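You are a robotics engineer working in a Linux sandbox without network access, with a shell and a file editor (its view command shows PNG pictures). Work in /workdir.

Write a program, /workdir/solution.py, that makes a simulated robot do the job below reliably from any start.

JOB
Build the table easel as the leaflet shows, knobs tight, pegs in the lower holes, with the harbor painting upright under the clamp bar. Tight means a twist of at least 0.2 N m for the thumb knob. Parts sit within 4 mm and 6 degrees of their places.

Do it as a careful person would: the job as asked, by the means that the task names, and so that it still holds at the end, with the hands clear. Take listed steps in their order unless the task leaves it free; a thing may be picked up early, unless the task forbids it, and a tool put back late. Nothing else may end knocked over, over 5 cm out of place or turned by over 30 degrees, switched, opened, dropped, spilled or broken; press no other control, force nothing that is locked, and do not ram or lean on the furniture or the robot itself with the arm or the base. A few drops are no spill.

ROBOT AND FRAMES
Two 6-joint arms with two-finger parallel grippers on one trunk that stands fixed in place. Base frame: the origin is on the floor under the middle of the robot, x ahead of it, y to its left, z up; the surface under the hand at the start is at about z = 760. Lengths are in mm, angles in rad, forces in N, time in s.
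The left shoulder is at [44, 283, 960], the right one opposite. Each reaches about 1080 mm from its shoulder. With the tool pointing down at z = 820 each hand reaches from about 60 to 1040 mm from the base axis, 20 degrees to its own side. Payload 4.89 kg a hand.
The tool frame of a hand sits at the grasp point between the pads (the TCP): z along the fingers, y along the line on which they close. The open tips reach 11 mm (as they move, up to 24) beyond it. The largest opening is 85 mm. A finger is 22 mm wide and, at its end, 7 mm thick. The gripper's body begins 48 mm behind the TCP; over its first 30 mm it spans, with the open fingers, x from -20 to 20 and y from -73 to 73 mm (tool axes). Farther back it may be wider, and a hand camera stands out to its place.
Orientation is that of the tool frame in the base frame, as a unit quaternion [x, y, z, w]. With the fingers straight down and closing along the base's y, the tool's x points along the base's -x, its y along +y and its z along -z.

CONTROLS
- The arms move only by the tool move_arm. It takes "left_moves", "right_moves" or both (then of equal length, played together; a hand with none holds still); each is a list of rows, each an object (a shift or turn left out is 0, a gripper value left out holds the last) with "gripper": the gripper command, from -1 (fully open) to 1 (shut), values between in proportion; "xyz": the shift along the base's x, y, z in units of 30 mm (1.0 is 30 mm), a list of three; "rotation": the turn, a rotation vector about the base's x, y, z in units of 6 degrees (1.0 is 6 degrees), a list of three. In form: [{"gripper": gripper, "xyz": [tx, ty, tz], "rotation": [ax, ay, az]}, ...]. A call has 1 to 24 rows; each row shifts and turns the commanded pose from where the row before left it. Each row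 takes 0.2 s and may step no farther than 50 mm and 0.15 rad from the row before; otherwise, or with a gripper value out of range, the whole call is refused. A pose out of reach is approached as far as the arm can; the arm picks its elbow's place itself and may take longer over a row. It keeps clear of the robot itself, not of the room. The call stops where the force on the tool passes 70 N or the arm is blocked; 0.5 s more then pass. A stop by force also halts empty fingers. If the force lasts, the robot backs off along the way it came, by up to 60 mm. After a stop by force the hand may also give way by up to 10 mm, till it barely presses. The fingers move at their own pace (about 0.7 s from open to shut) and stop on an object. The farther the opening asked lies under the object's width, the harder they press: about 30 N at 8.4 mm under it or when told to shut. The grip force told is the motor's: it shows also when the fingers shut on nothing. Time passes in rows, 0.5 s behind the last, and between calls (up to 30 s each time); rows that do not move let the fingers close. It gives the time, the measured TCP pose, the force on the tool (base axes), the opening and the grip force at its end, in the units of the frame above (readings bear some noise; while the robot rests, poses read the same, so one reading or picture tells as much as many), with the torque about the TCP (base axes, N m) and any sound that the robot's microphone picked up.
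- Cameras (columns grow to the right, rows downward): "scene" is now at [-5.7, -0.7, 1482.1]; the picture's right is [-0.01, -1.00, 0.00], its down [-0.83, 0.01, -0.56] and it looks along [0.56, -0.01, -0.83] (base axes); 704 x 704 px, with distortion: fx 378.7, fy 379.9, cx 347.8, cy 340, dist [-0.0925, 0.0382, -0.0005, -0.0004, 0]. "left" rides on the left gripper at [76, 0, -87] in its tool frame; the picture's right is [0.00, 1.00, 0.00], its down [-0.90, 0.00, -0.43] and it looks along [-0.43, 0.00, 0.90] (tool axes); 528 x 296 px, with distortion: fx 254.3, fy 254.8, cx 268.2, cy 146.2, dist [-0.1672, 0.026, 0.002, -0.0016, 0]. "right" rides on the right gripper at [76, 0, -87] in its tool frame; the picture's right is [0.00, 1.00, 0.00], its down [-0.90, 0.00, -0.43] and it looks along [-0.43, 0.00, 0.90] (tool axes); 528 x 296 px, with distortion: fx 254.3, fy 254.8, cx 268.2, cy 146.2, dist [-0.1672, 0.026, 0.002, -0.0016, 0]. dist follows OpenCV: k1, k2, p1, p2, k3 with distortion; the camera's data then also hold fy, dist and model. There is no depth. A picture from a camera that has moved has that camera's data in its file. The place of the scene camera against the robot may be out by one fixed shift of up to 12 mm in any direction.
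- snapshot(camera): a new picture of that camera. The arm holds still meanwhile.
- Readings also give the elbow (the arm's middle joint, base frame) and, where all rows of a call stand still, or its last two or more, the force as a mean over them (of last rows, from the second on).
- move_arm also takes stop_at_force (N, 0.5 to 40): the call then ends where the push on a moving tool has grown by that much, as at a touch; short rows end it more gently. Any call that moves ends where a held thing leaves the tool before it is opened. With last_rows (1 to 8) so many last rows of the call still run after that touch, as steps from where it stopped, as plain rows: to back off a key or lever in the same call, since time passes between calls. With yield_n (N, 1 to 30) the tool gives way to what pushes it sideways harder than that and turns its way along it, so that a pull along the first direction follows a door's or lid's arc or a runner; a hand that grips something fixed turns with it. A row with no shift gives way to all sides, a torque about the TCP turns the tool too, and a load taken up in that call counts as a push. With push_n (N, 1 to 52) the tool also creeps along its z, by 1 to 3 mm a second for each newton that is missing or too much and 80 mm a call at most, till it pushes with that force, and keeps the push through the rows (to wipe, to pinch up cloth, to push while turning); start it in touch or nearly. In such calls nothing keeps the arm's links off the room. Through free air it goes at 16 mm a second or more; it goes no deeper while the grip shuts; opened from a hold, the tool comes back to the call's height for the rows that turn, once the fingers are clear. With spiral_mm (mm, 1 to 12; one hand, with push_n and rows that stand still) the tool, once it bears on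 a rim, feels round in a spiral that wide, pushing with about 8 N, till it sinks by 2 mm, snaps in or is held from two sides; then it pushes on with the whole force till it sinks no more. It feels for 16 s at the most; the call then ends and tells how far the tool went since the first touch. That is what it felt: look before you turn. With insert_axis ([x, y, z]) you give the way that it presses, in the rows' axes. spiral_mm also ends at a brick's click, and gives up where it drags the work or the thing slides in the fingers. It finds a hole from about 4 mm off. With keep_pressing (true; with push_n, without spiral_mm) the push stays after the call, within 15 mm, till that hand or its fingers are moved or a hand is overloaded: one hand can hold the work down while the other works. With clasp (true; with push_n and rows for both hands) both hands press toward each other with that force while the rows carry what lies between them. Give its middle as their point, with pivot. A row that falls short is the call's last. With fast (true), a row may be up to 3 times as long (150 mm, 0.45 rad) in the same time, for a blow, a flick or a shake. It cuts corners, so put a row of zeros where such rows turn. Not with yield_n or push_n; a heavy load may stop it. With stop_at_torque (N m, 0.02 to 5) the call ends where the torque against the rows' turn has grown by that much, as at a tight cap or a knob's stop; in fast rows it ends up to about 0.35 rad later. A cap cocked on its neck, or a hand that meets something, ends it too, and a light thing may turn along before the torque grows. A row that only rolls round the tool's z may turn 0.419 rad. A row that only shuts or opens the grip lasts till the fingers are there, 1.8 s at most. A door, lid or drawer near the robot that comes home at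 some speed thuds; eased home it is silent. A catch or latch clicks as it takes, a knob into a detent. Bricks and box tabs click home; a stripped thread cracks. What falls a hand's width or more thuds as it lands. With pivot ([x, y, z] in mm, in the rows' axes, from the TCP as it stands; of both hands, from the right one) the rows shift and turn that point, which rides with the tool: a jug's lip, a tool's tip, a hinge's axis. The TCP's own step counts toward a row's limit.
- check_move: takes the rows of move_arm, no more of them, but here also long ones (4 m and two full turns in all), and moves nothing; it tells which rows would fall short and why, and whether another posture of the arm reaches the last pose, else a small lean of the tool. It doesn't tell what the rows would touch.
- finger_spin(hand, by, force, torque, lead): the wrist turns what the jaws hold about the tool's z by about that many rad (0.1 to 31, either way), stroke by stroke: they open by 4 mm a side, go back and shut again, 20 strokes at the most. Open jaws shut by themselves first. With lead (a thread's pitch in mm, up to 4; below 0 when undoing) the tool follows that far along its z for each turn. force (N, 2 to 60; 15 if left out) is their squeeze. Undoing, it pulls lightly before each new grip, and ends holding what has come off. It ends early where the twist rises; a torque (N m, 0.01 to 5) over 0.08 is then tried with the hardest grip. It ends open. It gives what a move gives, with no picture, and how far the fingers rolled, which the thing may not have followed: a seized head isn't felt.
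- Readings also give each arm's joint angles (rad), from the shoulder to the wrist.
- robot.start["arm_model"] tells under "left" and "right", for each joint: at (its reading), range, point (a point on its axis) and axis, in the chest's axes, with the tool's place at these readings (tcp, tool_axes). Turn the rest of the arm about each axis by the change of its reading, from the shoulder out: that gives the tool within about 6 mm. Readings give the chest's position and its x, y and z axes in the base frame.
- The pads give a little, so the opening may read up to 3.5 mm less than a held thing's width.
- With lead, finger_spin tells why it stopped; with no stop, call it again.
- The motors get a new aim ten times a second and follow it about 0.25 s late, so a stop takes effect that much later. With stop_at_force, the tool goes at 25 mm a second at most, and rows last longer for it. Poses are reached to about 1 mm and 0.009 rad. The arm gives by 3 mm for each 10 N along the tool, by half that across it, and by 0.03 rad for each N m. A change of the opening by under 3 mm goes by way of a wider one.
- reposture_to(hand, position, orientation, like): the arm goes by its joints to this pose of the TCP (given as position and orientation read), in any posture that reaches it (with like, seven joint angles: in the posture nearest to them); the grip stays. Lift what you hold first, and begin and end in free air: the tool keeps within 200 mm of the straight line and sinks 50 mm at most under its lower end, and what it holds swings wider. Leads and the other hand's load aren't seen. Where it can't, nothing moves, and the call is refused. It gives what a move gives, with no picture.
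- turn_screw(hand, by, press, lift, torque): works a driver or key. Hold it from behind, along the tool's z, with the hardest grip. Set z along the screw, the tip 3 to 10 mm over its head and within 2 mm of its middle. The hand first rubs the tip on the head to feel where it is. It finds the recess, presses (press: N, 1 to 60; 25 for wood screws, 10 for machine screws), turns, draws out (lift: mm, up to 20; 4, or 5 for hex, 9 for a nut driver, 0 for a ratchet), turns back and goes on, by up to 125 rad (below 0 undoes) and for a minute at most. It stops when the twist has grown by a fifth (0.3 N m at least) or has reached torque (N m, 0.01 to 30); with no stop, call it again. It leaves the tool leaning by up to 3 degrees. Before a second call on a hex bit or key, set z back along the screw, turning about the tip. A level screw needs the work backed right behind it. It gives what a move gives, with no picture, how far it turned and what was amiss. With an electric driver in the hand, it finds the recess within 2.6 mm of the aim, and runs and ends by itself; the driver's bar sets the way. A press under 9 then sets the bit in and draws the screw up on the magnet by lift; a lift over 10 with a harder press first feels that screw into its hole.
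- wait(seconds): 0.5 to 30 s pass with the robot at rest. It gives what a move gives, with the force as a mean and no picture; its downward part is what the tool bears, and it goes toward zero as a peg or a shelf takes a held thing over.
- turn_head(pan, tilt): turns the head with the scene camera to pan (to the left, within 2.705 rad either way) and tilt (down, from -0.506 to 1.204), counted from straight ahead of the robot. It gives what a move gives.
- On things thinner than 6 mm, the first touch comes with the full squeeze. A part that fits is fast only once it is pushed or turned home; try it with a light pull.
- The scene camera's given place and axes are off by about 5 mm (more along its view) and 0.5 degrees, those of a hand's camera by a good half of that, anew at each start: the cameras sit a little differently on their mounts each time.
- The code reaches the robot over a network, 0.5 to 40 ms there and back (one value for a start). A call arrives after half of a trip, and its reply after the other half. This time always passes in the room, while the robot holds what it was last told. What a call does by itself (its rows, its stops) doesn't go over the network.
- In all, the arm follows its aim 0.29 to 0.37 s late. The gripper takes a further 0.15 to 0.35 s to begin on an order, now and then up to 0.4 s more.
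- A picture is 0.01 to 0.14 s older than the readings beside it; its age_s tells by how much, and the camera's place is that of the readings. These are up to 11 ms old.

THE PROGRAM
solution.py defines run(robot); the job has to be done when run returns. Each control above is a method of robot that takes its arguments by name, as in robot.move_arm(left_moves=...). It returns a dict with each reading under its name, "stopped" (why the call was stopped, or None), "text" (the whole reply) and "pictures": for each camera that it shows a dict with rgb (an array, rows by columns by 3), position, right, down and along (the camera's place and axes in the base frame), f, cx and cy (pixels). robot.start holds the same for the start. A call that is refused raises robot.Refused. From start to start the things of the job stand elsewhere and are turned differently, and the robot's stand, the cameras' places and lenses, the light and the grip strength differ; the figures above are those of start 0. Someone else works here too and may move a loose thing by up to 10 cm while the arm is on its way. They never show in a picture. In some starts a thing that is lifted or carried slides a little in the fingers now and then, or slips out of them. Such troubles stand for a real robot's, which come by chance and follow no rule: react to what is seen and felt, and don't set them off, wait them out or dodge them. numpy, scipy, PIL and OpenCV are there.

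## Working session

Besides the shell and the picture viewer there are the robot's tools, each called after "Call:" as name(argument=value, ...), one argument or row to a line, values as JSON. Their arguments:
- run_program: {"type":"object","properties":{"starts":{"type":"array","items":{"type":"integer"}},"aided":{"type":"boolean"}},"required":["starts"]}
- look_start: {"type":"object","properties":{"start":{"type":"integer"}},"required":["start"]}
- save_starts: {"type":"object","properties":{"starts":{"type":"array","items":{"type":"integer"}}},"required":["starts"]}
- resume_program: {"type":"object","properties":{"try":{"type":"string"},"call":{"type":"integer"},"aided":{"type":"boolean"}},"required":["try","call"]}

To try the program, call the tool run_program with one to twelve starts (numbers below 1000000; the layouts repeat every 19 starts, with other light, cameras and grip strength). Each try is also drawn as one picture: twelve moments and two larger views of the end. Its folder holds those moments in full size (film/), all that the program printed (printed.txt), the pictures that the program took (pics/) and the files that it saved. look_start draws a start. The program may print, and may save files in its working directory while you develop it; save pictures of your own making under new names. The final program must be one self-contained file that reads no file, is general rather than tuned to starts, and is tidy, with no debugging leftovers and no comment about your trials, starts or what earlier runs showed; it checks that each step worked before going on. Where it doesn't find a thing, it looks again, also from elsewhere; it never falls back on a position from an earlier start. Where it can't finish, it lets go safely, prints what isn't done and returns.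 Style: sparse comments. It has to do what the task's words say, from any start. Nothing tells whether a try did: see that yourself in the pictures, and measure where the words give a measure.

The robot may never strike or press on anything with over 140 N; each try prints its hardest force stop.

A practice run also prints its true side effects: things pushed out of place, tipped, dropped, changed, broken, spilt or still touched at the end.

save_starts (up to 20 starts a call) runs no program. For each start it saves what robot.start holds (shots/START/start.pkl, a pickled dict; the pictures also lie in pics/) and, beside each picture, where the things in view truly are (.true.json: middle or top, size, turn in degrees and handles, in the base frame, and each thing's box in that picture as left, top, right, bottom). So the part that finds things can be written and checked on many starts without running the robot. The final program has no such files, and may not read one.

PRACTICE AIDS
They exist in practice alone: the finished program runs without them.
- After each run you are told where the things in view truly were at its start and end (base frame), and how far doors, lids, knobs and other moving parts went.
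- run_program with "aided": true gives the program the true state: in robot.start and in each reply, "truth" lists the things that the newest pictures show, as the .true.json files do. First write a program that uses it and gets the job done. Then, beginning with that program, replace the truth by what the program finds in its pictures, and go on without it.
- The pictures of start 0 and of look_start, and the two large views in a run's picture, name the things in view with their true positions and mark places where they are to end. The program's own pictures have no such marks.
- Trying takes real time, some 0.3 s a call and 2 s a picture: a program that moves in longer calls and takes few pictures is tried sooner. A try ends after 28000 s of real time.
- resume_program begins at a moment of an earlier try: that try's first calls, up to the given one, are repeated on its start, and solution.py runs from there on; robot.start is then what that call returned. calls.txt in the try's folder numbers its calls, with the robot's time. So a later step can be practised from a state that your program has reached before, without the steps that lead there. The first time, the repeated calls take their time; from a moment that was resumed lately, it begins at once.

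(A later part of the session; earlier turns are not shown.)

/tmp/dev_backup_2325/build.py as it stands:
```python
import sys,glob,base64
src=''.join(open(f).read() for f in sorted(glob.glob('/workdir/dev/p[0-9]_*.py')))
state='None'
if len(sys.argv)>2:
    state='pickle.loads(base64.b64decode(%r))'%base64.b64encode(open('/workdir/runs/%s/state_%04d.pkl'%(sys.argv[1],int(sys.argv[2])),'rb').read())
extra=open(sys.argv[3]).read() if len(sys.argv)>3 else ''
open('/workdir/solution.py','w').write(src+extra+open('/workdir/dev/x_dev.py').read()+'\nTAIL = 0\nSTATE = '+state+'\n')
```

```bash
cd /workdir; cat dev/p6_arm.py
```

```text
# ---------------------------------------------------------------- arms

class Arm:
    def __init__(self, cell, name):
        self.cell, self.name = cell, name
        self.side = 1 if name == "left" else -1
        self.chain = Chain(cell.robot.start["arm_model"][name], np.array(cell.reading["chest position"]))
        self.link_solids = self.chain.solids()
        self.camera = Camera()
        self.aim, self.parking = self.tool, pose((420, 420 * self.side, 1010), DOWN)
        self.parked = self.solid_at(self.parking).grown(14)
        self.held, self.grip, self.held_width = None, np.eye(4), 0.0

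    def read(self, what):
        return np.array(self.cell.reading[f"{self.name}_{what}"], float)

    @property
    def other(self):
        return self.cell.arms["right" if self.name == "left" else "left"]

    @property
    def tool(self):
        return pose(self.read("position"), Rotation.from_quat(self.read("orientation")).as_matrix())

    @property
    def width(self):
        return int(np.clip(np.round(self.read("width")), 0, 85))

    @property
    def joints(self):
        return self.read("joint angles")[Chain.MOVING]

    def links(self, q):
        frames = self.chain.links(q)
        return [solid.at(frames[i]) for i, solid in self.link_solids]

    def solid(self):
        return sum(self.links(self.joints), hand_solid(self.width).at(self.tool))

    def solid_at(self, tool):
        q = self.chain.solve(tool)
        return sum([] if q is None else self.links(q), hand_solid(self.width).at(tool))

    def surroundings(self, without=(), other_arm=True):
        things = self.cell.obstacles(without=(self.held, *without))
        return things + self.other.solid().grown(14) if other_arm else things

    def clearance(self, tool, things, width=None, q=None, load=None):
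        """The least gap between the arm at this pose and the given things; very negative when out of reach."""
        q = self.chain.solve(tool) if q is None else q
        if self.chain.margin(q) < 0.04:
            return -100.0
        upper, fore, *wrist = self.links(q)
        hand = hand_solid(self.width if width is None else width).at(tool)
        if load is not None:
            hand += load.at(tool)
        return min(hand.distance(things), sum(wrist, fore).distance(things) - 8, 3 * hand.distance(fore + upper) - 12)

    def slack(self, tool, things, width):
        """Like clearance, but the pads may come four times as near."""
        q = self.chain.solve(tool)
        if self.chain.margin(q) < 0.12:
            return -100.0
        upper, fore, *wrist = self.links(q)
        return min(hand_slack(tool, things, width), sum(wrist, fore).distance(things) - 10,
                   HOUSING.at(tool).distance(fore + upper) - 12)

    def load(self):
        return self.held.solid().at(inv(self.tool)) if self.held else None

    def command(self, rows, **options):
        stopped = self.cell.call("move_arm", **{self.name + "_moves": rows}, **options)["stopped"]
        if stopped or gap(self.aim, self.tool)[0] > 8:
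            self.aim = self.tool
        self.confirm_hold()
        return stopped

    def play(self, poses, **options):
        """Runs through the poses; gives the reason if it was stopped."""
        for first in range(0, len(poses), 24):
            rows = []
            for T in poses[first:first + 24]:
                rows.append({"xyz": ((T[:3, 3] - self.aim[:3, 3]) / 30).tolist(),
                             "rotation": (np.degrees(rotvec(T[:3, :3] @ self.aim[:3, :3].T)) / 6).tolist()})
                self.aim = T
            stopped = self.command(rows, **options)
            if stopped:
                return stopped
        return None

    def trim(self):
        """Takes in half of the arm's present error; all of it would set the sticking joints hunting."""
        self.aim = between(self.aim, self.tool, 0.5)

    def glide(self, goal, step=20.0, **options):
        self.trim()
        return self.play(straight(self.aim, goal, step), **options)

    def slide(self, shift, step=20.0, **options):
        return self.play(straight(self.aim, shifted(self.aim, shift), step), **options)

    def settle(self, goal, point=None, within=0.5):
        """Goes to the goal and works off what the point that rides with the tool is then out by."""
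        point = goal[:3, 3] if point is None else point
        self.trim()
        self.play(straight(self.aim, goal, 10.0) + [goal])
        for _ in range(3):
            miss = point - apply(self.tool @ inv(goal), point)
            if np.linalg.norm(miss) < within:
                break
            self.play([shifted(self.aim, 0.7 * miss)] * 2)

    def open_to(self, width):
        self.command([{"gripper": float(np.clip((42.5 - width) / 43.2, -1, 1)) if width < 85 else -1.0}])

    def shut(self):
        self.command([{"gripper": 1.0}])
        return float(self.read("width"))

    def confirm_hold(self):
        if self.held and self.read("width") < self.held_width - min(3.0, 0.6 * self.held_width):
            part, self.held = self.held, None
            part.lost = True
            raise Trouble(f"the {part.name} slipped out of the fingers")

    def leg(self, start, goal, free):
        """Poses along a line, with the wrist turning the way that its joints allow; None if it is not free."""
        qa, qb = self.chain.solve(start), self.chain.solve(goal)
        if qa is None or qb is None:
            return None
        count = int(max(2, gap(start, goal)[0] / 28, np.abs(qb - qa)[3:].sum() / 0.11)) + 1
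        poses = [None] * count
        for i in sorted(range(count), key=lambda i: (i % 4 != 2, i)):
            s = (i + 1) / count
            blend = qa + (qb - qa) * s
            T = pose(start[:3, 3] + (goal[:3, 3] - start[:3, 3]) * s, self.chain.forward(blend)[:3, :3])
            q = self.chain.solve(T)
            if q is None or np.abs(q - blend).max() > 1.0 or not free(T, q):
                return None
            poses[i] = T
        return poses[:-1] + [goal]

    def escapes(self, end, free, random):
        """Poses around a tight spot that can be reached from it."""
        shifts = (random.uniform([-150, -100, -20], [20, 100, 120]) - random.uniform(0, 110) * end[:3, 2] for _ in range(200))
        spots = (shifted(end, shift * random.uniform(0.4, 1)) for shift in shifts)
        return list(itertools.islice((T for T in spots if free(T) and self.leg(end, T, free)), 8)) or [end]

    def detours(self, start, goal, free):
        yield []
        top = max(start[2, 3], goal[2, 3])
        for rise, back in [(0, 0), (50, 0), (0, 90), (120, 0), (60, 90), (200, 0), (130, 130), (280, 50)]:
            ends = [pose(vec(T[0, 3] - back, T[1, 3], top + rise), T[:3, :3]) for T in (start, goal)]
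            yield ends
            yield ends[:1]
            yield ends[1:]
        random = np.random.default_rng(0)
        escapes = [self.escapes(T, free, random) for T in (start, goal)]
        for _ in range(120):
            outs = [spots[random.integers(len(spots))] for spots in escapes]
            middle = pose(random.uniform([420, -250, 930], [680, 250, 1180]) + 200 * self.side * Y,
                          turn(Z, random.uniform(-90, 90)) @ DOWN)
            yield outs if random.random() < 0.3 else [outs[0], middle, outs[1]]

    def route(self, goal):
        things, load, start = self.surroundings(), self.load(), self.tool
        ends = [(T[:3, 3], self.clearance(T, things, load=load)) for T in (start, goal)]
        if ends[1][1] < 0:
            return None

        def free(T, q=None):
            margin = min(max(room, -4) - 1 + 0.1 * np.linalg.norm(T[:3, 3] - end) for end, room in ends)
            return self.clearance(T, things, q=q, load=load) >= min(16.0, margin)

        for detour in self.detours(start, goal, free):
            if not all(free(T) for T in detour):
                continue
            legs = []
            for a, b in zip([start] + detour, detour + [goal]):
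                if max(gap(a, b)) > 0.01:
                    legs.append(self.leg(a, b, free))
                    if legs[-1] is None:
                        break
            else:
                return legs
        return None

    def ease_out(self):
        """Feels its way out of a spot that is too tight for any route to start from."""
        things, load = self.surroundings(), self.load()
        shifts = [10 * unit(way) for way in itertools.product((-1, 0, 1), repeat=3) if any(way)]
        for _ in range(5):
            if self.clearance(self.tool, things, load=load) > -4:
                return
            best = max(shifts, key=lambda shift: self.clearance(shifted(self.tool, shift), things, load=load) + 0.2 * shift[2])
            log("ease out", self.name, self.clearance(self.tool, things, load=load), best)
            if self.slide(best, 2.5, stop_at_force=5.0):
                return

    def travel_to_any(self, goals):
        """Goes to the first of the goals to which there is a free way; tells whether there was one."""
        self.ease_out()
        for goal in goals[:8]:
            legs = self.route(goal)
            if legs is not None:
                self.follow(legs, goal)
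                return True
        return False

    def travel(self, goal):
        if not self.travel_to_any([goal]):
            raise Trouble(f"the {self.name} hand has no free way")

    def follow(self, legs, goal):
        self.trim()
        poses = [self.aim]
        for leg in legs:
            for i, T in enumerate(leg):
                poses += straight(poses[-1], T, 15.0 if i in (0, len(leg) - 1) else 45.0)
            poses.append(poses[-1])
        stopped = self.play(poses[1:])
        off, tilt = gap(self.tool, goal)
        if stopped or off > 8 or tilt > 3:
            self.cell.call("wait", seconds=1.0)
            self.confirm_hold()
            raise Trouble(f"the {self.name} hand did not arrive ({stopped or 'it fell short'})")

    def park(self):
        """Makes way for the other arm; with a load it stays over the table."""
        if self.held:
            spots = [apply(self.cell.leaflet.T, (-self.side * aside, -190, up)) for aside in (400, 320) for up in (200, 280)]
            goals = [pose(spot, turn(Z, yaw) @ self.tool[:3, :3]) for spot in spots for yaw in (0, 35 * self.side)]
        else:
            goals = [self.parking]
        if max(gap(self.tool, goals[0])) > 10 and not self.travel_to_any(goals):
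            raise Trouble(f"the {self.name} hand cannot make way")


def hand_slack(tool, things, width):
    return min(4 * pads(round(width)).at(tool).distance(things, 5), (linkage(round(width)) + HOUSING).at(tool).distance(things, 20))


def backed(tool, distance):
    return shifted(tool, -distance * tool[:3, 2])


def between(A, B, share):
    twist = Rotation.from_rotvec(rotvec(B[:3, :3] @ A[:3, :3].T) * share).as_matrix()
    return pose(A[:3, 3] + (B[:3, 3] - A[:3, 3]) * share, twist @ A[:3, :3])


def straight(start, goal, step):
    distance, degrees = gap(start, goal)
    count = int(max(distance / step, degrees / min(8.0, 0.4 * step))) + 1
    return [between(start, goal, (i + 1) / count) for i in range(count)]


def looking_at(target, yaw, tilt, distance):
    """The tool pose whose camera looks at the target, leaning from the vertical toward the heading yaw."""
    rotation = turn(Z, yaw) @ turn(Y, CAMERA_PITCH - tilt) @ DOWN
    return pose(target - rotation @ (MOUNT[:3, 2] * distance + CAMERA_AT), rotation)
```

```bash
cd /workdir; cat dev/p8_grasp.py
```

```text
# ---------------------------------------------------------------- choosing grasps

NARROW, RELEASE, ENOUGH = 6.0, 8.0, 4.0
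Choice = collections.namedtuple("Choice", "worth arm grasp symmetry")


def lowest(values):
    """The least of the slacks, or the first that is too small."""
    least = 9.0
    for value in values:
        least = min(least, value)
        if least < ENOUGH:
            break
    return least


def taking_slack(arm, T, grasp, things):
    tool = T @ grasp.T if grasp.scoop is None else shifted(T @ grasp.scoop, 1.5 * Z)
    width = grasp.width + grasp.opening
    stations = [(tool, width), (tool, grasp.width), (backed(tool, 25), width), (backed(tool, 60), 85),
                (shifted(tool, 50 * Z), grasp.width)]
    return lowest(arm.slack(T, things, w) for T, w in stations)


def setting_slack(arm, path, grasp, things):
    tools = [T @ grasp.T for T in path]
    stations = [(backed(tools[-1], d), grasp.width + RELEASE) for d in (0, 30, 60)]
    return lowest(arm.slack(T, things, w) for T, w in stations + [(T, grasp.width) for T in tools[:-1]])


def best_symmetry(arm, part, grasp, slack, T):
    """The way round that suits the arm best, for a part that looks the same in several."""
    options = []
    for S in part.shape.symmetries:
        room = slack(S)
        if room >= ENOUGH:
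            q = arm.chain.solve(T @ S @ (grasp.T if grasp.scoop is None else grasp.scoop))
            strain = 0.6 if q is None else 0.3 * abs(q[5]) + 2 * max(0.0, 0.6 - arm.chain.margin(q))
            options.append(Choice(room / 5 - strain - 0.005 * max(0.0, -arm.side * T[1, 3]), arm, grasp, S))
    return max(options, key=lambda choice: choice.worth, default=None)


def way_to_take(cell, part, arm, grasp):
    things = cell.obstacles(without=[part]) + arm.other.parked
    for opening, drawback in ((grasp.opening, 0.0), (NARROW, 2.0))[:2 if grasp.scoop is None else 1]:
        tried = grasp._replace(opening=opening)
        if hand_slack(grasp.T, part.shape.solid, grasp.width + opening) >= 2:
            choice = best_symmetry(arm, part, tried, lambda S: taking_slack(arm, part.T @ S, tried, things), part.T)
            if choice:
                failures = sum(hand is arm and np.less(gap(T, grasp.T), (15, 20)).all() for hand, T in part.failures)
                return choice._replace(worth=choice.worth - drawback - failures)
    return None


def way_to_set(cell, part, arm, grasp, path):
    if part.shape is KNOB and grasp.T[2, 2] > -0.95:
        return None
    things = cell.obstacles(without=[part]) + arm.other.parked
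    return best_symmetry(arm, part, grasp._replace(scoop=None),
                         lambda S: setting_slack(arm, [T @ S for T in path], grasp, things), path[-1])


def plan_direct(cell, part, path):
    """The best grasp with which one hand can both take the part and set it; else None."""
    best, best_worth = None, -np.inf
    for grasp, arm in itertools.product(part.shape.grasps, cell.arms.values()):
        if 3.4 - grasp.cost < best_worth:
            break
        taking = way_to_take(cell, part, arm, grasp)
        setting = taking and way_to_set(cell, part, arm, grasp, path)
        if setting and taking.worth + setting.worth - grasp.cost > best_worth:
            best, best_worth = taking, taking.worth + setting.worth - grasp.cost
    return best


def hands_slack(first, second):
    """The room between two hands on one part, while one comes and the other goes."""
    return lowest(hand_slack(backed(a.T, d), hand_solid(round(b.width)).at(b.T), a.width + RELEASE)
                  for a, b in ((first, second), (second, first)) for d in (0, 25, 60))


def meeting_places(cell, part, giver, first, second):
    """Poses of the part in the air at which both arms can hold it, best first."""
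    things, arms, options = cell.obstacles(without=[part]), (giver, giver.other), []
    random = np.random.default_rng(0)
    for rotation in Rotation.random(2500, random).as_matrix():
        T = lying(part.shape, apply(cell.leaflet.T, random.uniform([-380, -225, 100], [380, -110, 330])), rotation)
        tools = T @ first.T, T @ second.T
        if all(tool[2, 2] < 0.35 and tool[0, 2] > -0.5 for tool in tools):
            joints = [arm.chain.solve(tool) for arm, tool in zip(arms, tools)]
            margin = min(0.6, *(arm.chain.margin(q) for arm, q in zip(arms, joints)))
            if margin > 0.25:
                strain = (T[2, 3] - TABLE) / 600 + gap(T, part.T)[0] / 1500 + 0.05 * sum(abs(q[5]) for q in joints)
                options.append((margin - strain, T, joints))
    places = []
    for _, T, joints in sorted(options, key=lambda option: -option[0]):
        if len(places) < 4 and part.shape.solid.at(T).distance(things) > 30:
            links = [sum(arm.links(q), Boxes()).grown(18) for arm, q in zip(arms, joints)]
            if lowest(arm.slack(backed(T @ grasp.T, d), things.grown(18) + other, 85) for d in (0, 70)
                      for arm, grasp, other in zip(arms, (first, second), links[::-1])) > 8:
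                places.append(T)
    return places


def plan_handover(cell, part, path):
    """A grasp to take the part, one for the other hand that suits its place, and where the hands may meet."""
    pairs, grasps = [], part.shape.grasps
    for giver in cell.arms.values():
        takings = filter(None, (way_to_take(cell, part, giver, grasp) for grasp in grasps))
        settings = filter(None, (way_to_set(cell, part, giver.other, grasp, path) for grasp in grasps if grasp.scoop is None))
        for taking, setting in itertools.product(takings, settings):
            worth = taking.worth + setting.worth - taking.grasp.cost - setting.grasp.cost
            for S in part.shape.symmetries[::max(1, len(part.shape.symmetries) // 4)]:
                pairs.append((worth, taking, setting.grasp._replace(T=S @ setting.grasp.T)))
    pairs.sort(key=lambda pair: -pair[0])
    roomy = ((worth + room / 5, taking, second) for worth, taking, second in pairs
             if (room := hands_slack(taking.grasp, second)) >= ENOUGH)
    for _, taking, second in sorted(itertools.islice(roomy, 30), key=lambda pair: -pair[0])[:10]:
        places = meeting_places(cell, part, taking.arm, taking.grasp, second)
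        if places:
            return taking, second, places
    return None


def plan_relay(cell, part, path):
    """A grasp to take the part, and places to put it down from which a hand can finish; else None."""
    grasps, arms, here, things = part.shape.grasps, cell.arms.values(), part.T, cell.obstacles(without=[part])
    takings = filter(None, (way_to_take(cell, part, arm, grasp) for grasp in grasps for arm in arms))
    suited = [(arm, grasp) for arm in arms
              for grasp in itertools.islice((g for g in grasps if way_to_set(cell, part, arm, g, path)), 4)]
    for taking in sorted(takings, key=lambda choice: choice.grasp.cost - choice.worth)[:4]:
        rotations, places = resting_rotations(part.shape, inv(taking.grasp.T), 1), []
        for T in itertools.islice(free_places(cell, part, rotations[:3], vec(cell.base.middle[0], 0, TABLE), 16), 200):
            part.T = T
            if (len(places) < 3 and setting_slack(taking.arm, [shifted(T, 45 * Z), T], taking.grasp, things) >= ENOUGH
                    and any(way_to_take(cell, part, arm, grasp) for arm, grasp in suited)):
                places.append(T)
            part.T = here
        if places:
            return taking, places
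    return None


def free_places(cell, part, rotations, near, room):
    """Poses in which the part would lie free on the table, on a board or on the back of the base, nearest first."""
    table = pose(vec(*cell.leaflet.T[:2, 3], TABLE), turn(Z, heading(cell.leaflet.T[:3, 0])))
    surfaces = [(table, (-560, 560), (-300 if part is cell.base else -275, -15))]
    if part is not cell.base:
        surfaces.append((cell.base.T, (-130, 130), (20, 86)))
        surfaces += [(T @ pose(8 * Z), (-140, 140), (-117, 117)) for T in cell.boards]
    spots = [(spot, frame, x, y) for frame, x, y in surfaces for spot in apply(frame, level_grid(x, y, 0, 11.0).reshape(-1, 3))]
    things, solid = cell.obstacles(without=[part], table=False), part.solid().at(inv(part.T))
    for (spot, frame, x, y), rotation in itertools.product(sorted(spots, key=lambda s: np.linalg.norm(s[0] - near)), rotations):
        T = lying(part.shape, spot, rotation)
        corners = solid.at(inv(frame) @ T).corners()
        low, high = corners.min(0), corners.max(0)
        if x[0] < low[0] and high[0] < x[1] and y[0] < low[1] and high[1] < y[1]:
            space = box((low[0] - room, high[0] + room), (low[1] - room, high[1] + room), (3, 70), frame)
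            if space.distance(things, 1.0) > 0:
                yield shifted(T, -low[2] * Z)


def resting_rotations(shape, grip, attitudes=2):
    """The ways to lay a held part down, those first in which the hand comes most nearly from above."""
    options = []
    for attitude, yaw in itertools.product(shape.attitudes[:attitudes], range(0, 360, 45)):
        rotation = min((turn(Z, yaw) @ attitude @ S[:3, :3] for S in shape.symmetries), key=lambda R: R[2] @ grip[2, :3])
        tool = rotation @ grip[:3, :3].T
        options.append((tool[2, 2] + 0.2 * tool[0, 0], rotation))
    return [rotation for _, rotation in sorted(options, key=lambda option: option[0])[:6]]


# ---------------------------------------------------------------- taking and putting down

STEADY, SLID = (1.2, 0.4, 1.2, 0.4, 0.7, 0.4), (3, 0.6, 3, 0.7, 5, 0.7)


def check_grip(arm, views):
    """Measures how the part lies in the hand; tells whether it was seen there."""
    part, pad = arm.held, inv(arm.grip) @ pose((0, 0, 15))
    starts = [np.eye(4)] + [small(np.r_[x, 0, z, 0, np.radians(tilt), 0]) for x, z, tilt in (
        (0, 6, 0), (6, 0, 0), (-6, 0, 0), (0, 0, 8), (0, 0, -8))]
    fit = Fit(part, part.T, views, STEADY, (6, 3, 2.5), pad)
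    slid = max((Fit(part, part.T @ pad @ D @ inv(pad), views, SLID, (12, 6, 3, 2.5), pad) for D in starts),
               key=lambda fit: fit.merit)
    if slid.merit > fit.merit + 15 + 0.03 * fit.length:
        log("slid", fit.merit, slid.merit)
        fit = slid
    log("grip", part.name, fit, part.T)
    if fit.good:
        arm.grip = inv(arm.tool) @ fit.T
        part.move(fit.T)
    return fit.good


def stays_put(cell, arm, part):
    """A last look before the fingers get near; tells whether the part is still there."""
    fit = Fit(part, part.T, cell.snap(arm), (0.7, 0.7, 0.4, 0.7, 0.7, 0.7), (6, 3, 2.5))
    log("last look", part.name, fit, part.T)
    if fit.good:
        part.move(fit.T)
    return not fit.refuted


def pinch(arm, part, grasp):
    """Brings the fingers around the part and shuts them; tells whether they hold it as meant."""
    tool = part.T @ grasp.T
    arm.settle(backed(tool, 28))
    stopped = arm.slide(28 * tool[:3, 2], 2.5, stop_at_force=4.0)
    log("descent", stopped and "stopped", gap(arm.tool, tool))
    if gap(arm.tool, tool)[0] > 3.0:
        return False
    if stopped:
        arm.slide(-1.5 * tool[:3, 2])
    else:
        arm.settle(tool, within=0.7)
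    width = arm.shut()
    log("shut", width, grasp.width, arm.read("contact_force"))
    if not max(0.8, grasp.width - 4.0) < width < grasp.width + 2.0:
        arm.open_to(max(width, grasp.width) + grasp.opening)
        return False
    arm.held, arm.held_width = part, width
    arm.grip = shifted(inv(grasp.T), apply(inv(arm.tool), tool[:3, 3]) * (1, 0, 1))
    return True


def scoop(arm, part, grasp):
    """Slips one finger under a thin thing's edge, pinches it and swings it up; tells whether it came along."""
    tool = part.T @ grasp.scoop
    inward = unit(tool[:3, 2] * (1, 1, 0))
    arm.settle(shifted(tool, 5 * Z - 10 * inward))
    stopped = arm.slide(-7.5 * Z, 0.5, stop_at_force=2.0)
    log("scoop down", stopped and "stopped", arm.tool[:3, 3] - tool[:3, 3], arm.read("contact_force"))
    arm.slide(0.8 * Z)
    stopped = arm.slide(inward * (1.5 + (tool[:3, 3] - arm.tool[:3, 3]) @ inward), 1.0, stop_at_force=4.0)
    log("scoop in", stopped and "stopped", arm.tool[:3, 3] - tool[:3, 3], arm.read("contact_force"))
    arm.cell.snap(arm, arm.other)
    log("scoop shut", arm.shut(), arm.read("contact_force"))
    arm.slide(75 * Z + 18 * inward, 4.0)
    width = float(arm.read("width"))
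    log("scoop up", width, arm.read("contact_force"))
    if width < 0.8:
        arm.open_to(SCOOP_OPENING)
        return False
    arm.held, arm.held_width, arm.grip = part, min(width, grasp.width), inv(grasp.T)
    return True


def take(cell, arm, part, grasp):
    """Takes a lying part; tells whether the hand has it."""
    meant = grasp.T if grasp.scoop is None else grasp.scoop
    arm.other.park()
    arm.open_to(85)
    arm.travel(backed(part.T @ meant, 60))
    if not stays_put(cell, arm, part):
        return False
    arm.open_to(grasp.width + grasp.opening)
    arm.glide(backed(part.T @ meant, 32))
    if stays_put(cell, arm, part) and (pinch if grasp.scoop is None else scoop)(arm, part, grasp):
        return True
    arm.slide(-45 * arm.tool[:3, 2], 8.0)
    return False


def lift(arm, height=50.0):
    arm.slide(8 * Z, 3.0, stop_at_force=25.0)
    arm.slide((height - 8) * Z, 12.0)


def let_go(arm):
    arm.held = None
    arm.open_to(arm.width + RELEASE + 1)
    arm.slide(-20 * arm.tool[:3, 2], 4.0, stop_at_force=10.0)
    arm.slide(-40 * arm.tool[:3, 2], 15.0)


def hand_over(cell, giver, grasp, places):
    part, taker = giver.held, giver.other
    if not giver.travel_to_any([T @ inv(giver.grip) for T in places]):
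        raise Trouble(f"the {part.name} cannot be handed over")
    for _ in range(3):
        views = cell.look(taker, [part], part.middle, 200, 80)
        check_grip(giver, views + cell.snap(giver))
        taker.travel(backed(part.T @ grasp.T, 75))
        check_grip(giver, views[-1:] + cell.snap(giver, taker))
        taker.open_to(grasp.width + RELEASE + 2)
        if pinch(taker, part, grasp._replace(opening=RELEASE)):
            let_go(giver)
            return taker
        taker.slide(-70 * taker.tool[:3, 2], 8.0)
    raise Trouble(f"the {part.name} could not be handed over")


def pick_up(cell, part, taking):
    part.T = part.T @ taking.symmetry
    log("plan", part.name, taking.arm.name, taking.worth, taking.grasp.cost, taking.grasp.opening, taking.grasp.T)
    part.failures.append((taking.arm, taking.grasp.T))
    if not take(cell, taking.arm, part, taking.grasp):
        return False
    lift(taking.arm)
    part.failures.pop()
    checkpoint(cell, "lifted " + part.name)
    return True


def fetch(cell, part, path):
    """Gets the part into a hand with a grasp that suits the path to its place; gives that hand."""
    for _ in range(6):
        cell.inspect(part)
        if taking := plan_direct(cell, part, path):
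            if pick_up(cell, part, taking):
                return taking.arm
        elif plan := plan_handover(cell, part, path):
            taking, second, places = plan
            if pick_up(cell, part, taking):
                return hand_over(cell, taking.arm, second, places)
        elif plan := plan_relay(cell, part, path):
            taking, places = plan
            if pick_up(cell, part, taking):
                set_down(cell, taking.arm, places)
        else:
            raise Trouble(f"the {part.name} cannot be grasped where it lies")
    raise Trouble(f"the {part.name} could not be taken")


def set_down(cell, arm, places):
    """Puts the held part down at the first of the places that the hand can reach."""
    part, grasp = arm.held, Grasp(inv(arm.grip), arm.held_width)
    things = cell.obstacles(without=[part])
    fingers = (pads(arm.width) + linkage(arm.width)).at(grasp.T)
    places = (shifted(T, max(0.0, TABLE + 4.5 - fingers.at(T).corners()[:, 2].min()) * Z) for T in places)
    suitable = (T for T in places if setting_slack(arm, [shifted(T, 45 * Z), T], grasp, things) >= ENOUGH)
    if not arm.travel_to_any([shifted(T @ grasp.T, 45 * Z) for T in itertools.islice(suitable, 6)]):
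        raise Trouble(f"there is no place to put the {part.name} down")
    arm.slide(-54 * Z, 2.0, stop_at_force=3.0 if part.shape is not BASE else 9.0)
    let_go(arm)


def free_hands(cell, keep=False):
    """Draws the hands back from where they were stopped and, unless told to keep it, puts down what they hold."""
    for arm in cell.arms.values():
        part = arm.held
        if part and not keep:
            set_down(cell, arm, free_places(cell, part, resting_rotations(part.shape, arm.grip), part.middle, 14))
        elif not part and arm.clearance(arm.tool, cell.obstacles()) < 16:
            arm.open_to(max(arm.width, arm.held_width + RELEASE))
            arm.slide(-60 * arm.tool[:3, 2], 4.0, stop_at_force=10.0)
```

```bash
cd /workdir; cat dev/p9_job.py; cat dev/x_dev.py dev/build.py dev/brief.sh
```

```text
# ---------------------------------------------------------------- joining parts

STANDOFF, HOVER, TIGHT, ATTEMPTS = 42.0, 9.0, 0.35, 5
ON_TABLE, MOUNTED, WATCHED = (4, 4, 0.8, 0.1, 0.1, 2), (2, 2, 1.5, 0.3, 0.3, 0.4), (0.6, 0.6, 0.6, 0.1, 0.1, 0.15)


class Joint:
    """Where a part goes. mouth() is a frame at the place of first contact, with z along the way out."""

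    def __init__(self, part, owner, guides, mouth, depth, seat=np.eye(4), span=40.0, push=8.0, play=0.4):
        self.part, self.owner, self.guides, self.mouth = part, owner, guides, mouth
        self.seat, self.depth, self.span, self.push, self.play = seat, depth, span, push, play

    def at(self, height):
        """The part's pose at this height over its seat."""
        return self.mouth() @ pose((0, 0, height - self.depth)) @ self.seat

    def path(self):
        return [self.at(h) for h in np.linspace(self.depth + STANDOFF, 0, 3 + int(self.depth / 40))]

    def offset(self):
        return self.mouth()[:3, :3].T @ (self.part.T[:3, 3] - self.at(0)[:3, 3])

    def height(self):
        return self.offset()[2]

    def tilt(self):
        return min(gap(self.part.T @ S, self.at(0))[1] for S in self.part.shape.symmetries)

    def near(self):
        return np.hypot(*self.offset()[:2]) < 15 and self.height() < self.depth + STANDOFF + 15

    def engaged(self):
        return np.hypot(*self.offset()[:2]) < 4.0 and self.height() < self.depth - 1 and self.tilt() < 9

    def home(self):
        return self.engaged() and abs(self.height()) < 2.6 and abs(self.offset()[0]) < 3.0

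    def pivot(self, guide):
        """A frame with the guide's axes at the mouth."""
        return pose(apply(inv(guide.T), self.mouth()[:3, 3]))

    def focus(self):
        return self.mouth()[:3, 3] + 30 * Z * (self.part.shape is PAINTING)

    def side(self):
        """The direction from which the joint is best seen."""
        return self.mouth()[:3, :3] @ (-Y if self.part.shape is PAINTING else Z)

    def look(self, cell, arm, parts):
        return cell.look(arm, parts, self.focus(), 170 + self.span / 2, self.span, 2, self.side())


def measure(cell, joint):
    """Takes the exact place of what the part is to be joined to."""
    for _ in range(3):
        arm = cell.free_arm(joint.part.middle)
        arm.other.park()
        views = joint.look(cell, arm, joint.guides)
        base_seen = cell.track(cell.base, views, ON_TABLE)
        if all([base_seen if guide is cell.base else cell.track(guide, views, MOUNTED, joint.pivot(guide))
                for guide in joint.guides]):
            return
        cell.inspect(cell.base)
    raise Trouble(f"the place for the {joint.part.name} is not to be seen")


def bring(cell, joint, arm):
    """Carries the part to a stand over its place, and brings the other hand's camera there to watch."""
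    part, watcher = joint.part, arm.other
    watcher.park()
    choice = way_to_set(cell, part, arm, Grasp(inv(arm.grip), arm.held_width), joint.path())
    if choice is None:
        raise Trouble(f"the {part.name} cannot be brought to its place with this grasp")
    arm.grip = arm.grip @ inv(choice.symmetry)
    part.T = arm.tool @ arm.grip
    tools = [T @ inv(arm.grip) for T in joint.path()]
    arm.travel(tools[0])
    swept = sum((arm.solid_at(T) + arm.load().at(T) for T in tools + [backed(tools[-1], 60)]), Boxes())
    near = joint.at(joint.depth + HOVER)
    here, part.T = part.T, near
    spots = cell.viewpoints(watcher, joint.guides + [part], joint.focus(), 170 + joint.span / 2, joint.span,
                            [(near @ inv(arm.grip) @ MOUNT)[:3, 3]], swept, arm.solid_at(near @ inv(arm.grip)), joint.side())
    part.T = here
    watcher.open_to(85)
    watcher.travel_to_any(spots)


def align(cell, joint, arm):
    """Comes nearer as both cameras confirm the part and its place; tells whether the place is still there."""
    planned = None
    for _ in range(6):
        if planned is None or max(gap(planned, arm.grip)) > 4:
            bring(cell, joint, arm)
            planned = arm.grip
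        else:
            arm.settle(joint.at(joint.depth + HOVER) @ inv(arm.grip), joint.mouth()[:3, 3], 0.8)
        views, before = cell.snap(arm, arm.other), joint.offset()
        check_grip(arm, views)
        fits = [Fit(guide, guide.T, views, WATCHED, (6, 3, 2.5), joint.pivot(guide)) for guide in joint.guides]
        for guide, fit in zip(joint.guides, fits):
            log("still", guide.name, fit, guide.T)
            if fit.good:
                guide.move(fit.T)
        if not any(fit.good for fit in fits) and Fit(cell.base, cell.base.T, views, MOUNTED, (4, 2.5)).refuted:
            return False
        surprise = np.linalg.norm(joint.offset() - before)
        log("align", surprise, joint.offset() - joint.depth * Z, joint.tilt())
        if joint.height() < joint.depth + 2 * HOVER and surprise < 1.2:
            break
    return True


def trials(joint, arm, pitch):
    """Holds the part just over its mouth: first at the middle, then at spots on two rings around that."""
    mouth = joint.mouth()
    for ring, count in ((0, 1), (1, 6), (2, 10)):
        for k in range(count):
            aside = mouth[:3, :3] @ turn(Z, 360 * k / count) @ X * ring * pitch
            arm.settle(shifted(joint.at(joint.depth + 2.5), aside) @ inv(arm.grip), mouth[:3, 3], 0.45)
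            yield mouth[:3, 2]
            arm.slide(mouth[:3, 2] * (joint.depth + 2.5 - joint.height()), 2.0)


def enter(joint, arm):
    """Feels the part into the mouth of its place; tells whether it went in."""
    way = min(joint.depth, 7.0)
    for out in trials(joint, arm, 1.0):
        stopped = arm.slide(-out * (joint.height() - joint.depth + way), 0.8, stop_at_force=3.0)
        log("enter", stopped and "stopped", joint.offset() - joint.depth * Z, arm.read("contact_force"), arm.read("ft_torque"))
        if joint.height() < joint.depth - way + 2.5:
            return True
    return False


def catch_thread(joint, arm):
    """Turns the knob on the end of its stud till a light pull no longer lifts it; tells whether it has caught."""
    arm.other.park()
    for out in trials(joint, arm, 1.4):
        met = arm.slide(-out * (joint.height() - 1), 0.7, stop_at_force=2.0)
        log("touch", met and "stopped", joint.offset(), arm.read("contact_force"))
        if met:
            axis, start = pose(joint.part.middle), arm.aim
            degrees = min(110.0, np.degrees(arm.joints[5] - arm.chain.limits[5, 0]) - 10)
            arm.play([axis @ pose(rotation=turn(out, -angle)) @ inv(axis) @ start
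                      for angle in np.linspace(0, degrees, 15)[1:]], push_n=4.0)
            arm.aim, before = arm.tool, joint.height()
            arm.slide(5 * out, 0.7, stop_at_force=3.0)
            log("pull", before, joint.offset(), arm.read("contact_force"), arm.read("ft_torque"))
            if joint.height() < before + 2:
                return True
    return False


def drive(joint, arm):
    """Slides the part home, giving way to the side where it binds; tells whether it was felt to arrive."""
    out = joint.mouth()[:3, 2]
    for push in joint.push * np.linspace(1, 2, 5):
        stopped = joint.height() > 8 and arm.slide(-out * (joint.height() - 6), 3.0, stop_at_force=push)
        stopped = stopped or arm.slide(-out * (joint.height() + 8), 0.9, stop_at_force=push)
        log("home", stopped and "stopped", joint.offset(), arm.read("contact_force"), arm.read("ft_torque"))
        if not stopped or joint.height() < 3:
            return bool(stopped)
        force = arm.read("contact_force")
        arm.slide(2 * out + np.clip(0.35 * (force - out * (force @ out)), -1.5, 1.5))
    return False


def screw(cell, joint, arm):
    """Turns the knob down its stud; tells whether the twist rose to tight at the bottom."""
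    seat, arm.held = arm.tool[2, 3] - joint.height(), None
    arm.open_to(arm.width + RELEASE)
    arm.settle(pose(vec(*joint.part.middle[:2], arm.tool[2, 3]), axes(arm.tool[:3, 1], -Z)))
    for _ in range(4):
        reply = cell.call("finger_spin", hand=arm.name, by=20.0, torque=TIGHT, lead=1.0)
        log("spin", reply["stopped"], reply["text"].split("fingers rolled")[-1][:9].strip(), arm.tool[:3, 3], arm.tool[2, 3] - seat)
        arm.aim = arm.tool
        if reply["stopped"]:
            break
    tight = "twist" in (reply["stopped"] or "") and arm.tool[2, 3] < seat + 4
    joint.part.T = joint.at(0)
    arm.slide(40 * Z)
    return tight


def finish(cell, joint, arm):
    """Takes a part that has begun to enter the rest of the way and lets go; tells whether it was felt to be home."""
    if joint.part.shape is KNOB:
        return screw(cell, joint, arm)
    felt = drive(joint, arm)
    cell.snap(arm.other)
    let_go(arm)
    return felt


def attach(cell, joint, arm):
    aligned = align(cell, joint, arm)
    checkpoint(cell, "aligned " + joint.part.name)
    if aligned and (catch_thread if joint.part.shape is KNOB else enter)(joint, arm):
        return finish(cell, joint, arm)
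    arm.other.park()
    arm.glide(joint.path()[0] @ inv(arm.grip), 8.0)
    raise Trouble(f"the {joint.part.name} did not go in" if aligned else "the easel has moved")


def follow_up(cell, joint):
    """Takes hold again of a part that stopped short of its seat, and finishes it."""
    part = joint.part
    taking = plan_direct(cell, part, [part.T, joint.at(0)])
    if taking is None:
        raise Trouble(f"the {part.name} is stuck out of reach")
    part.T = part.T @ taking.symmetry
    return take(cell, taking.arm, part, taking.grasp) and finish(cell, joint, taking.arm)


def seated(cell, joint, felt):
    """Looks whether the part is in its place; it counts as lost if it is not on the way there either."""
    part, views = joint.part, cell.snap(*cell.arms.values())
    about, spread = inv(joint.at(0)) @ joint.mouth(), (1.0 + joint.play, 1.5, 3, *[joint.play] * 3)
    for again in (False, True):
        if again:
            arm = cell.free_arm(part.middle)
            arm.other.park()
            views = joint.look(cell, arm, [part]) if part.shape in (POST, PAINTING) else cell.look(
                arm, [part], part.middle, 170 + joint.span / 2, 2 * joint.span)
            cell.track(cell.base, views, ON_TABLE)
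        fit = max((Fit(part, joint.at(height), views, spread, (8, 4, 2.5), about)
                   for height in np.arange(0, joint.depth, 5)), key=lambda fit: fit.merit)
        log("seat", part.name, fit, joint.at(0))
        if fit.good or (again and felt and not fit.refuted):
            part.lost = False
            part.move(fit.T if fit.good else joint.at(0))
            log("result", joint.offset(), joint.tilt())
            if joint.home():
                return True
    part.lost = part.lost or not fit.good
    return False


def attempt_joint(cell, joint):
    """One attempt at the joint, from wherever the part now is; tells whether it is done."""
    part = joint.part
    if part.lost and part.shape is not KNOB and joint.near() and seated(cell, joint, False):
        return True
    if cell.holder(part) is None and not part.lost and joint.engaged():
        felt = follow_up(cell, joint)
    else:
        measure(cell, joint)
        felt = attach(cell, joint, cell.holder(part) or fetch(cell, part, joint.path()))
    return seated(cell, joint, felt) and (felt or part.shape is not KNOB)


def mount(cell, joint):
    part = joint.part
    for attempt in range(ATTEMPTS):
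        try:
            if attempt:
                free_hands(cell, keep=attempt % 2 or part is cell.painting)
            if attempt_joint(cell, joint):
                part.placed = True
                joint.owner.carried.append(part)
                return
        except Trouble as trouble:
            print(f"Trying again: {trouble}.")
    raise Trouble(f"the {part.name} is not in its place")


def face_front(cell):
    """Turns the base, by the rail that is screwed to it, till its front can be worked on."""
    base, home = cell.base, apply(cell.leaflet.T, (0, -165, 0))
    rotations = [turn(Z, yaw) @ cell.leaflet.T[:3, :3] for yaw in (0, -10, 10)]
    for _ in range(ATTEMPTS):
        if angle_of(base.T[:3, :3].T @ rotations[0]) < 25 and np.linalg.norm(base.middle - home) < 90:
            return
        try:
            places = list(itertools.islice(free_places(cell, base, rotations, home, 8), 12))
            if not places:
                return
            set_down(cell, fetch(cell, base, [shifted(places[0], 45 * Z), places[0]]), places)
        except Trouble as trouble:
            print(f"Trying again: {trouble}.")
            free_hands(cell)
        cell.inspect(base)


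def along_posts(cell, height):
    """A frame midway between the posts, this far from their lower ends."""
    left, right = sorted(cell.posts, key=lambda post: apply(inv(cell.rail.T), post.middle)[0])
    ends = [apply(post.T, height * Z) for post in (left, right)]
    z = unit(left.T[:3, 2] + right.T[:3, 2])
    return pose(np.mean(ends, 0), axes(np.cross(z, ends[1] - ends[0]), z))


def peg_hole(cell, post):
    front = -post.T[:3, 1] * np.sign(post.T[:3, 1] @ cell.rail.T[:3, 1])
    return pose(apply(post.T, PEG_HOLE * Z) + 7 * front, axes(post.T[:3, 2], front))


def joints(cell):
    """The leaflet's steps in their order."""
    base, rail, posts = cell.base, cell.rail, cell.posts

    def on(part, frame):
        return lambda: part.T @ frame

    def tops():
        return along_posts(cell, POST_LENGTH)

    def shelf():
        return along_posts(cell, PAINTING_AT) @ pose((0, -8.5, 0), turn(X, 15)) @ pose(8 * Z)

    steps = [Joint(rail, base, [base], on(base, pose(STUD_HEIGHT * Z)), STUD_HEIGHT, span=125)]
    studs = sorted((vec(side * STUD_X, 0, STUD_HEIGHT) for side in (1, -1)), key=lambda stud: -abs(apply(base.T, stud)[1]))
    knobs = sorted(cell.knobs, key=lambda knob: np.linalg.norm(knob.middle - apply(base.T, studs[0])))
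    for knob, stud in zip(knobs, studs):
        steps.append(Joint(knob, rail, [base], on(base, pose(stud)), STUD_HEIGHT - FLANGE, span=60))
    for post, side in zip(posts, (1, -1)):
        steps.append(Joint(post, rail, [rail], on(rail, MOUTH @ pose(side * POST_X * X)), SOCKET_DEPTH, push=12))
    for peg, post in zip(cell.pegs, posts):
        steps.append(Joint(peg, post, [post], functools.partial(peg_hole, cell, post), 24, pose(24 * Z, turn(X, -90)), push=4, play=2))
    return steps + [
        Joint(cell.ledge, rail, posts, tops, POST_LENGTH - LEDGE_AT, span=70, push=6, play=1.5),
        Joint(cell.painting, rail, posts, shelf, 8, pose(rotation=turn(X, -15)) @ pose(51 * Z, turn(X, 90)), 90, 2.5, 2),
        Joint(cell.clamp, rail, posts, tops, POST_LENGTH - CLAMP_AT, span=70, push=4, play=1.5),
        Joint(cell.top, rail, posts, tops, TOP_DEPTH, span=70, push=10, play=1.5)]


def review(cell, steps):
    """A last look at the whole easel from both sides; a part that is plainly not in its place is not done."""
    views = []
    for arm in cell.arms.values():
        arm.other.park()
        views += cell.look(arm, [joint.part for joint in steps], cell.ledge.middle, 300, 200, 1, -cell.rail.T[:3, 1])
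    cell.track(cell.base, views, ON_TABLE)
    for joint in steps:
        fit = Fit(joint.part, joint.part.T, views, MOUNTED, (4, 2.5))
        log("review", joint.part.name, fit, joint.part.T)
        joint.part.placed = fit.length < 100 or fit.support > 0.6 * fit.proof


def withdraw(cell):
    for step in (functools.partial(free_hands, cell), *(arm.park for arm in cell.arms.values())):
        try:
            step()
        except Trouble as trouble:
            print(f"While withdrawing: {trouble}.")


def run(robot):
    cell = Cell(robot)
    try:
        if not restore(cell):
            cell.survey()
        steps = joints(cell)
        for joint in steps:
            if not joint.part.placed:
                checkpoint(cell, joint.part.name)
                if joint.part is cell.posts[0]:
                    face_front(cell)
                mount(cell, joint)
        checkpoint(cell, "end")
        review(cell, steps)
    except Trouble as trouble:
        print(f"Giving up: {trouble}.")
    withdraw(cell)
    missing = [part.name for part in cell.parts[1:] if not part.placed]
    print("Not in place: " + ", ".join(missing) + "." if missing else "The easel is built.")


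import pickle, base64, time, traceback
np.set_printoptions(precision=2, suppress=True, linewidth=200)
COUNT = [0]
NOW = [0]
def log(*a):
    out = []
    for i, x in enumerate(a):
        if isinstance(x, Fit):
            D = inv(a[i + 1]) @ x.T
            draw(x, a[0])
            out.append("sup %.2f weak %.2f len %d d=%s r=%s" % (x.support, x.weakest, x.length, D[:3, 3].round(1), np.degrees(rotvec(D[:3, :3])).round(1)))
        elif isinstance(x, np.ndarray) and x.shape == (4, 4):
            if i == 0 or not isinstance(a[i - 1], Fit):
                out.append("%s r=%s" % (x[:3, 3].round(1), np.degrees(rotvec(x[:3, :3])).round(1)))
        elif isinstance(x, tuple):
            out.append(str(np.array(x)))
        elif isinstance(x, (float, np.floating)):
            out.append("%.2f" % x)
        else:
            out.append(str(x))
    print("[%d %ds]" % (COUNT[0], NOW[0]), *out, flush=True)
_Fit_init = Fit.__init__
def _init(self, part, start, views, *a, **k):
    self.part, self.views, self.args = part, views, (start, a, k)
    _Fit_init(self, part, start, views, *a, **k)
Fit.__init__ = _init
DRAW, CELL = [True], [None]
def draw(fit, name):
    if not DRAW[0]:
        return
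    P = CELL[0].parts
    if fit.part in P:
        pickle.dump(dict(part=P.index(fit.part), T=fit.T, args=fit.args, sums=[v.rgb.sum() for v in fit.views], views=[(v.given, vars(v.camera), vars(v.blockers), {P.index(p): vars(b) for p, b in v.things.items() if p in P}) for v in fit.views]),
                    open("fit_%04d_%s_%d.pkl" % (COUNT[0], name.replace(" ", ""), P.index(fit.part)), "wb"))
    ims = []
    for v in fit.views[:4]:
        im = np.clip(255 * (v.rgb / 255.) ** 0.8 * 1.15, 0, 255).astype(np.uint8)
        im = cv2.resize(im, None, fx=2, fy=2, interpolation=cv2.INTER_CUBIC)
        e = edge_evidence(fit.part, fit.T, v, 2.5)
        if e is not None:
            uv = (v.project(apply(fit.T, e[0])) + .5) * 2 - .5
            m = (e[4] * np.exp(-.5 * (e[3] / np.maximum(1, .6 / e[2])[:, None]) ** 2)).max(1)
            for p, k, r in zip(uv, m, e[5]):
                cv2.circle(im, tuple(int(t) for t in np.round(p * 16)), 20, ((0, 255, 0) if r else (0, 255, 255)) if k > .4 else ((255, 0, 255) if r else (0, 0, 255)), -1, cv2.LINE_AA, 4)
        ims.append(im[::-1, ::-1])
    if ims and len({i.shape for i in ims}) == 1:
        ims += [ims[0] * 0] * (len(ims) == 3)
        im = np.hstack(ims) if len(ims) < 3 else np.vstack([np.hstack(ims[:2]), np.hstack(ims[2:])])
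        cv2.imwrite("fit_%04d_%s_%d.jpg" % (COUNT[0], name.replace(" ", ""), P.index(fit.part) if fit.part in P else 99), im[:, :, ::-1], [cv2.IMWRITE_JPEG_QUALITY, 80])
_call = Cell.call
def call(self, name, **k):
    COUNT[0] += 1
    CELL[0] = self
    r = _call(self, name, **k)
    NOW[0] = r.get("time", NOW[0])
    if NOW[0] > LIMIT:
        raise RuntimeError("dev time limit")
    if r["stopped"] and "as much as was asked" not in r["stopped"] and name != "finger_spin":
        log("STOP", name, r["stopped"])
    if "heard" in r["text"] or "sound" in r["text"]:
        log("SOUND", [l for l in r["text"].split("\n") if "heard" in l or "sound" in l])
    return r
Cell.call = call
def checkpoint(cell, name):
    cell.call("wait", seconds=0.5)
    P = cell.parts
    state = dict(count=COUNT[0], reading={k: v for k, v in cell.reading.items() if k.startswith(("left_", "right_", "chest"))}, parts=[(p.T, p.placed, [P.index(c) for c in p.carried]) for p in P], leaflet=cell.leaflet.T,
                 fixtures=vars(cell.fixtures), model=cell.robot.start["arm_model"],
                 arms={n: (vars(a.camera), P.index(a.held) if a.held else None, a.grip, a.held_width) for n, a in cell.arms.items()})
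    pickle.dump(state, open("state_%04d.pkl" % COUNT[0], "wb"))
    log("== checkpoint", name)
def restore(cell):
    if not STATE:
        return False
    s, P = STATE, cell.parts
    COUNT[0] = s["count"]
    for p, (T, placed, carried) in zip(P, s["parts"]):
        p.T, p.placed, p.carried = T, placed, [P[i] for i in carried]
    cell.leaflet.T, cell.fixtures, cell.unknown = s["leaflet"], Boxes(**s["fixtures"]), Boxes()
    F = cell.fixtures
    cell.boards = [pose(c - 4 * Z, R) for c, R, h in zip(F.centres, F.rotations, F.halves) if h[0] > 100]
    for n, (cam, held, grip, width) in s["arms"].items():
        a = cell.arms[n]
        vars(a.camera).update(cam)
        a.held, a.grip, a.held_width = None if held is None else P[held], grip, width
    return True
_measure = measure
SKIP = [True]
def measure(cell, joint):
    skip, SKIP[0] = SKIP[0] and any(a.held for a in cell.arms.values()), False
    if not skip:
        _measure(cell, joint)
_free_hands = free_hands
def free_hands(cell, **k):
    checkpoint(cell, "trouble")
    _free_hands(cell, **k)
_mount = mount
GO_ON = True
ATTEMPTS, LIMIT = 3, 3100
def mount(cell, joint):
    try:
        _mount(cell, joint)
    except Trouble as e:
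        if not GO_ON:
            raise
        log("GAVE UP", e)
_run = run
def run(robot):
    if STATE:
        robot.start["arm_model"] = STATE["model"]
    try:
        _run(robot)
    except Exception:
        print("\n".join(l for l in traceback.format_exc().split("\n") if "~~" not in l and "^^" not in l)[-900:])
    log("cpu", time.process_time())
    open("done.txt", "w").write("x")
    print(".\n" * TAIL)
import sys,glob,base64
src=''.join(open(f).read() for f in sorted(glob.glob('/workdir/dev/p[0-9]_*.py')))
state='None'
args=[a for a in sys.argv[1:] if not a.endswith('.py')]
if args:
    state='pickle.loads(base64.b64decode(%r))'%base64.b64encode(open('/workdir/runs/%s/state_%04d.pkl'%(args[0],int(args[1])),'rb').read())
extra=''.join(open(a).read() for a in sys.argv[1:] if a.endswith('.py'))
open('/workdir/solution.py','w').write(src+extra+open('/workdir/dev/x_dev.py').read()+'\nTAIL = 0\nSTATE = '+state+'\n')
#!/bin/bash
grep -v "still\|last look\|track base\|track post\|search \|descent None\|review\|checkpoint lifted\|checkpoint aligned\|rival\| plan \|^s \[" runs/$1/printed.txt | cut -c1-${2:-130}
```

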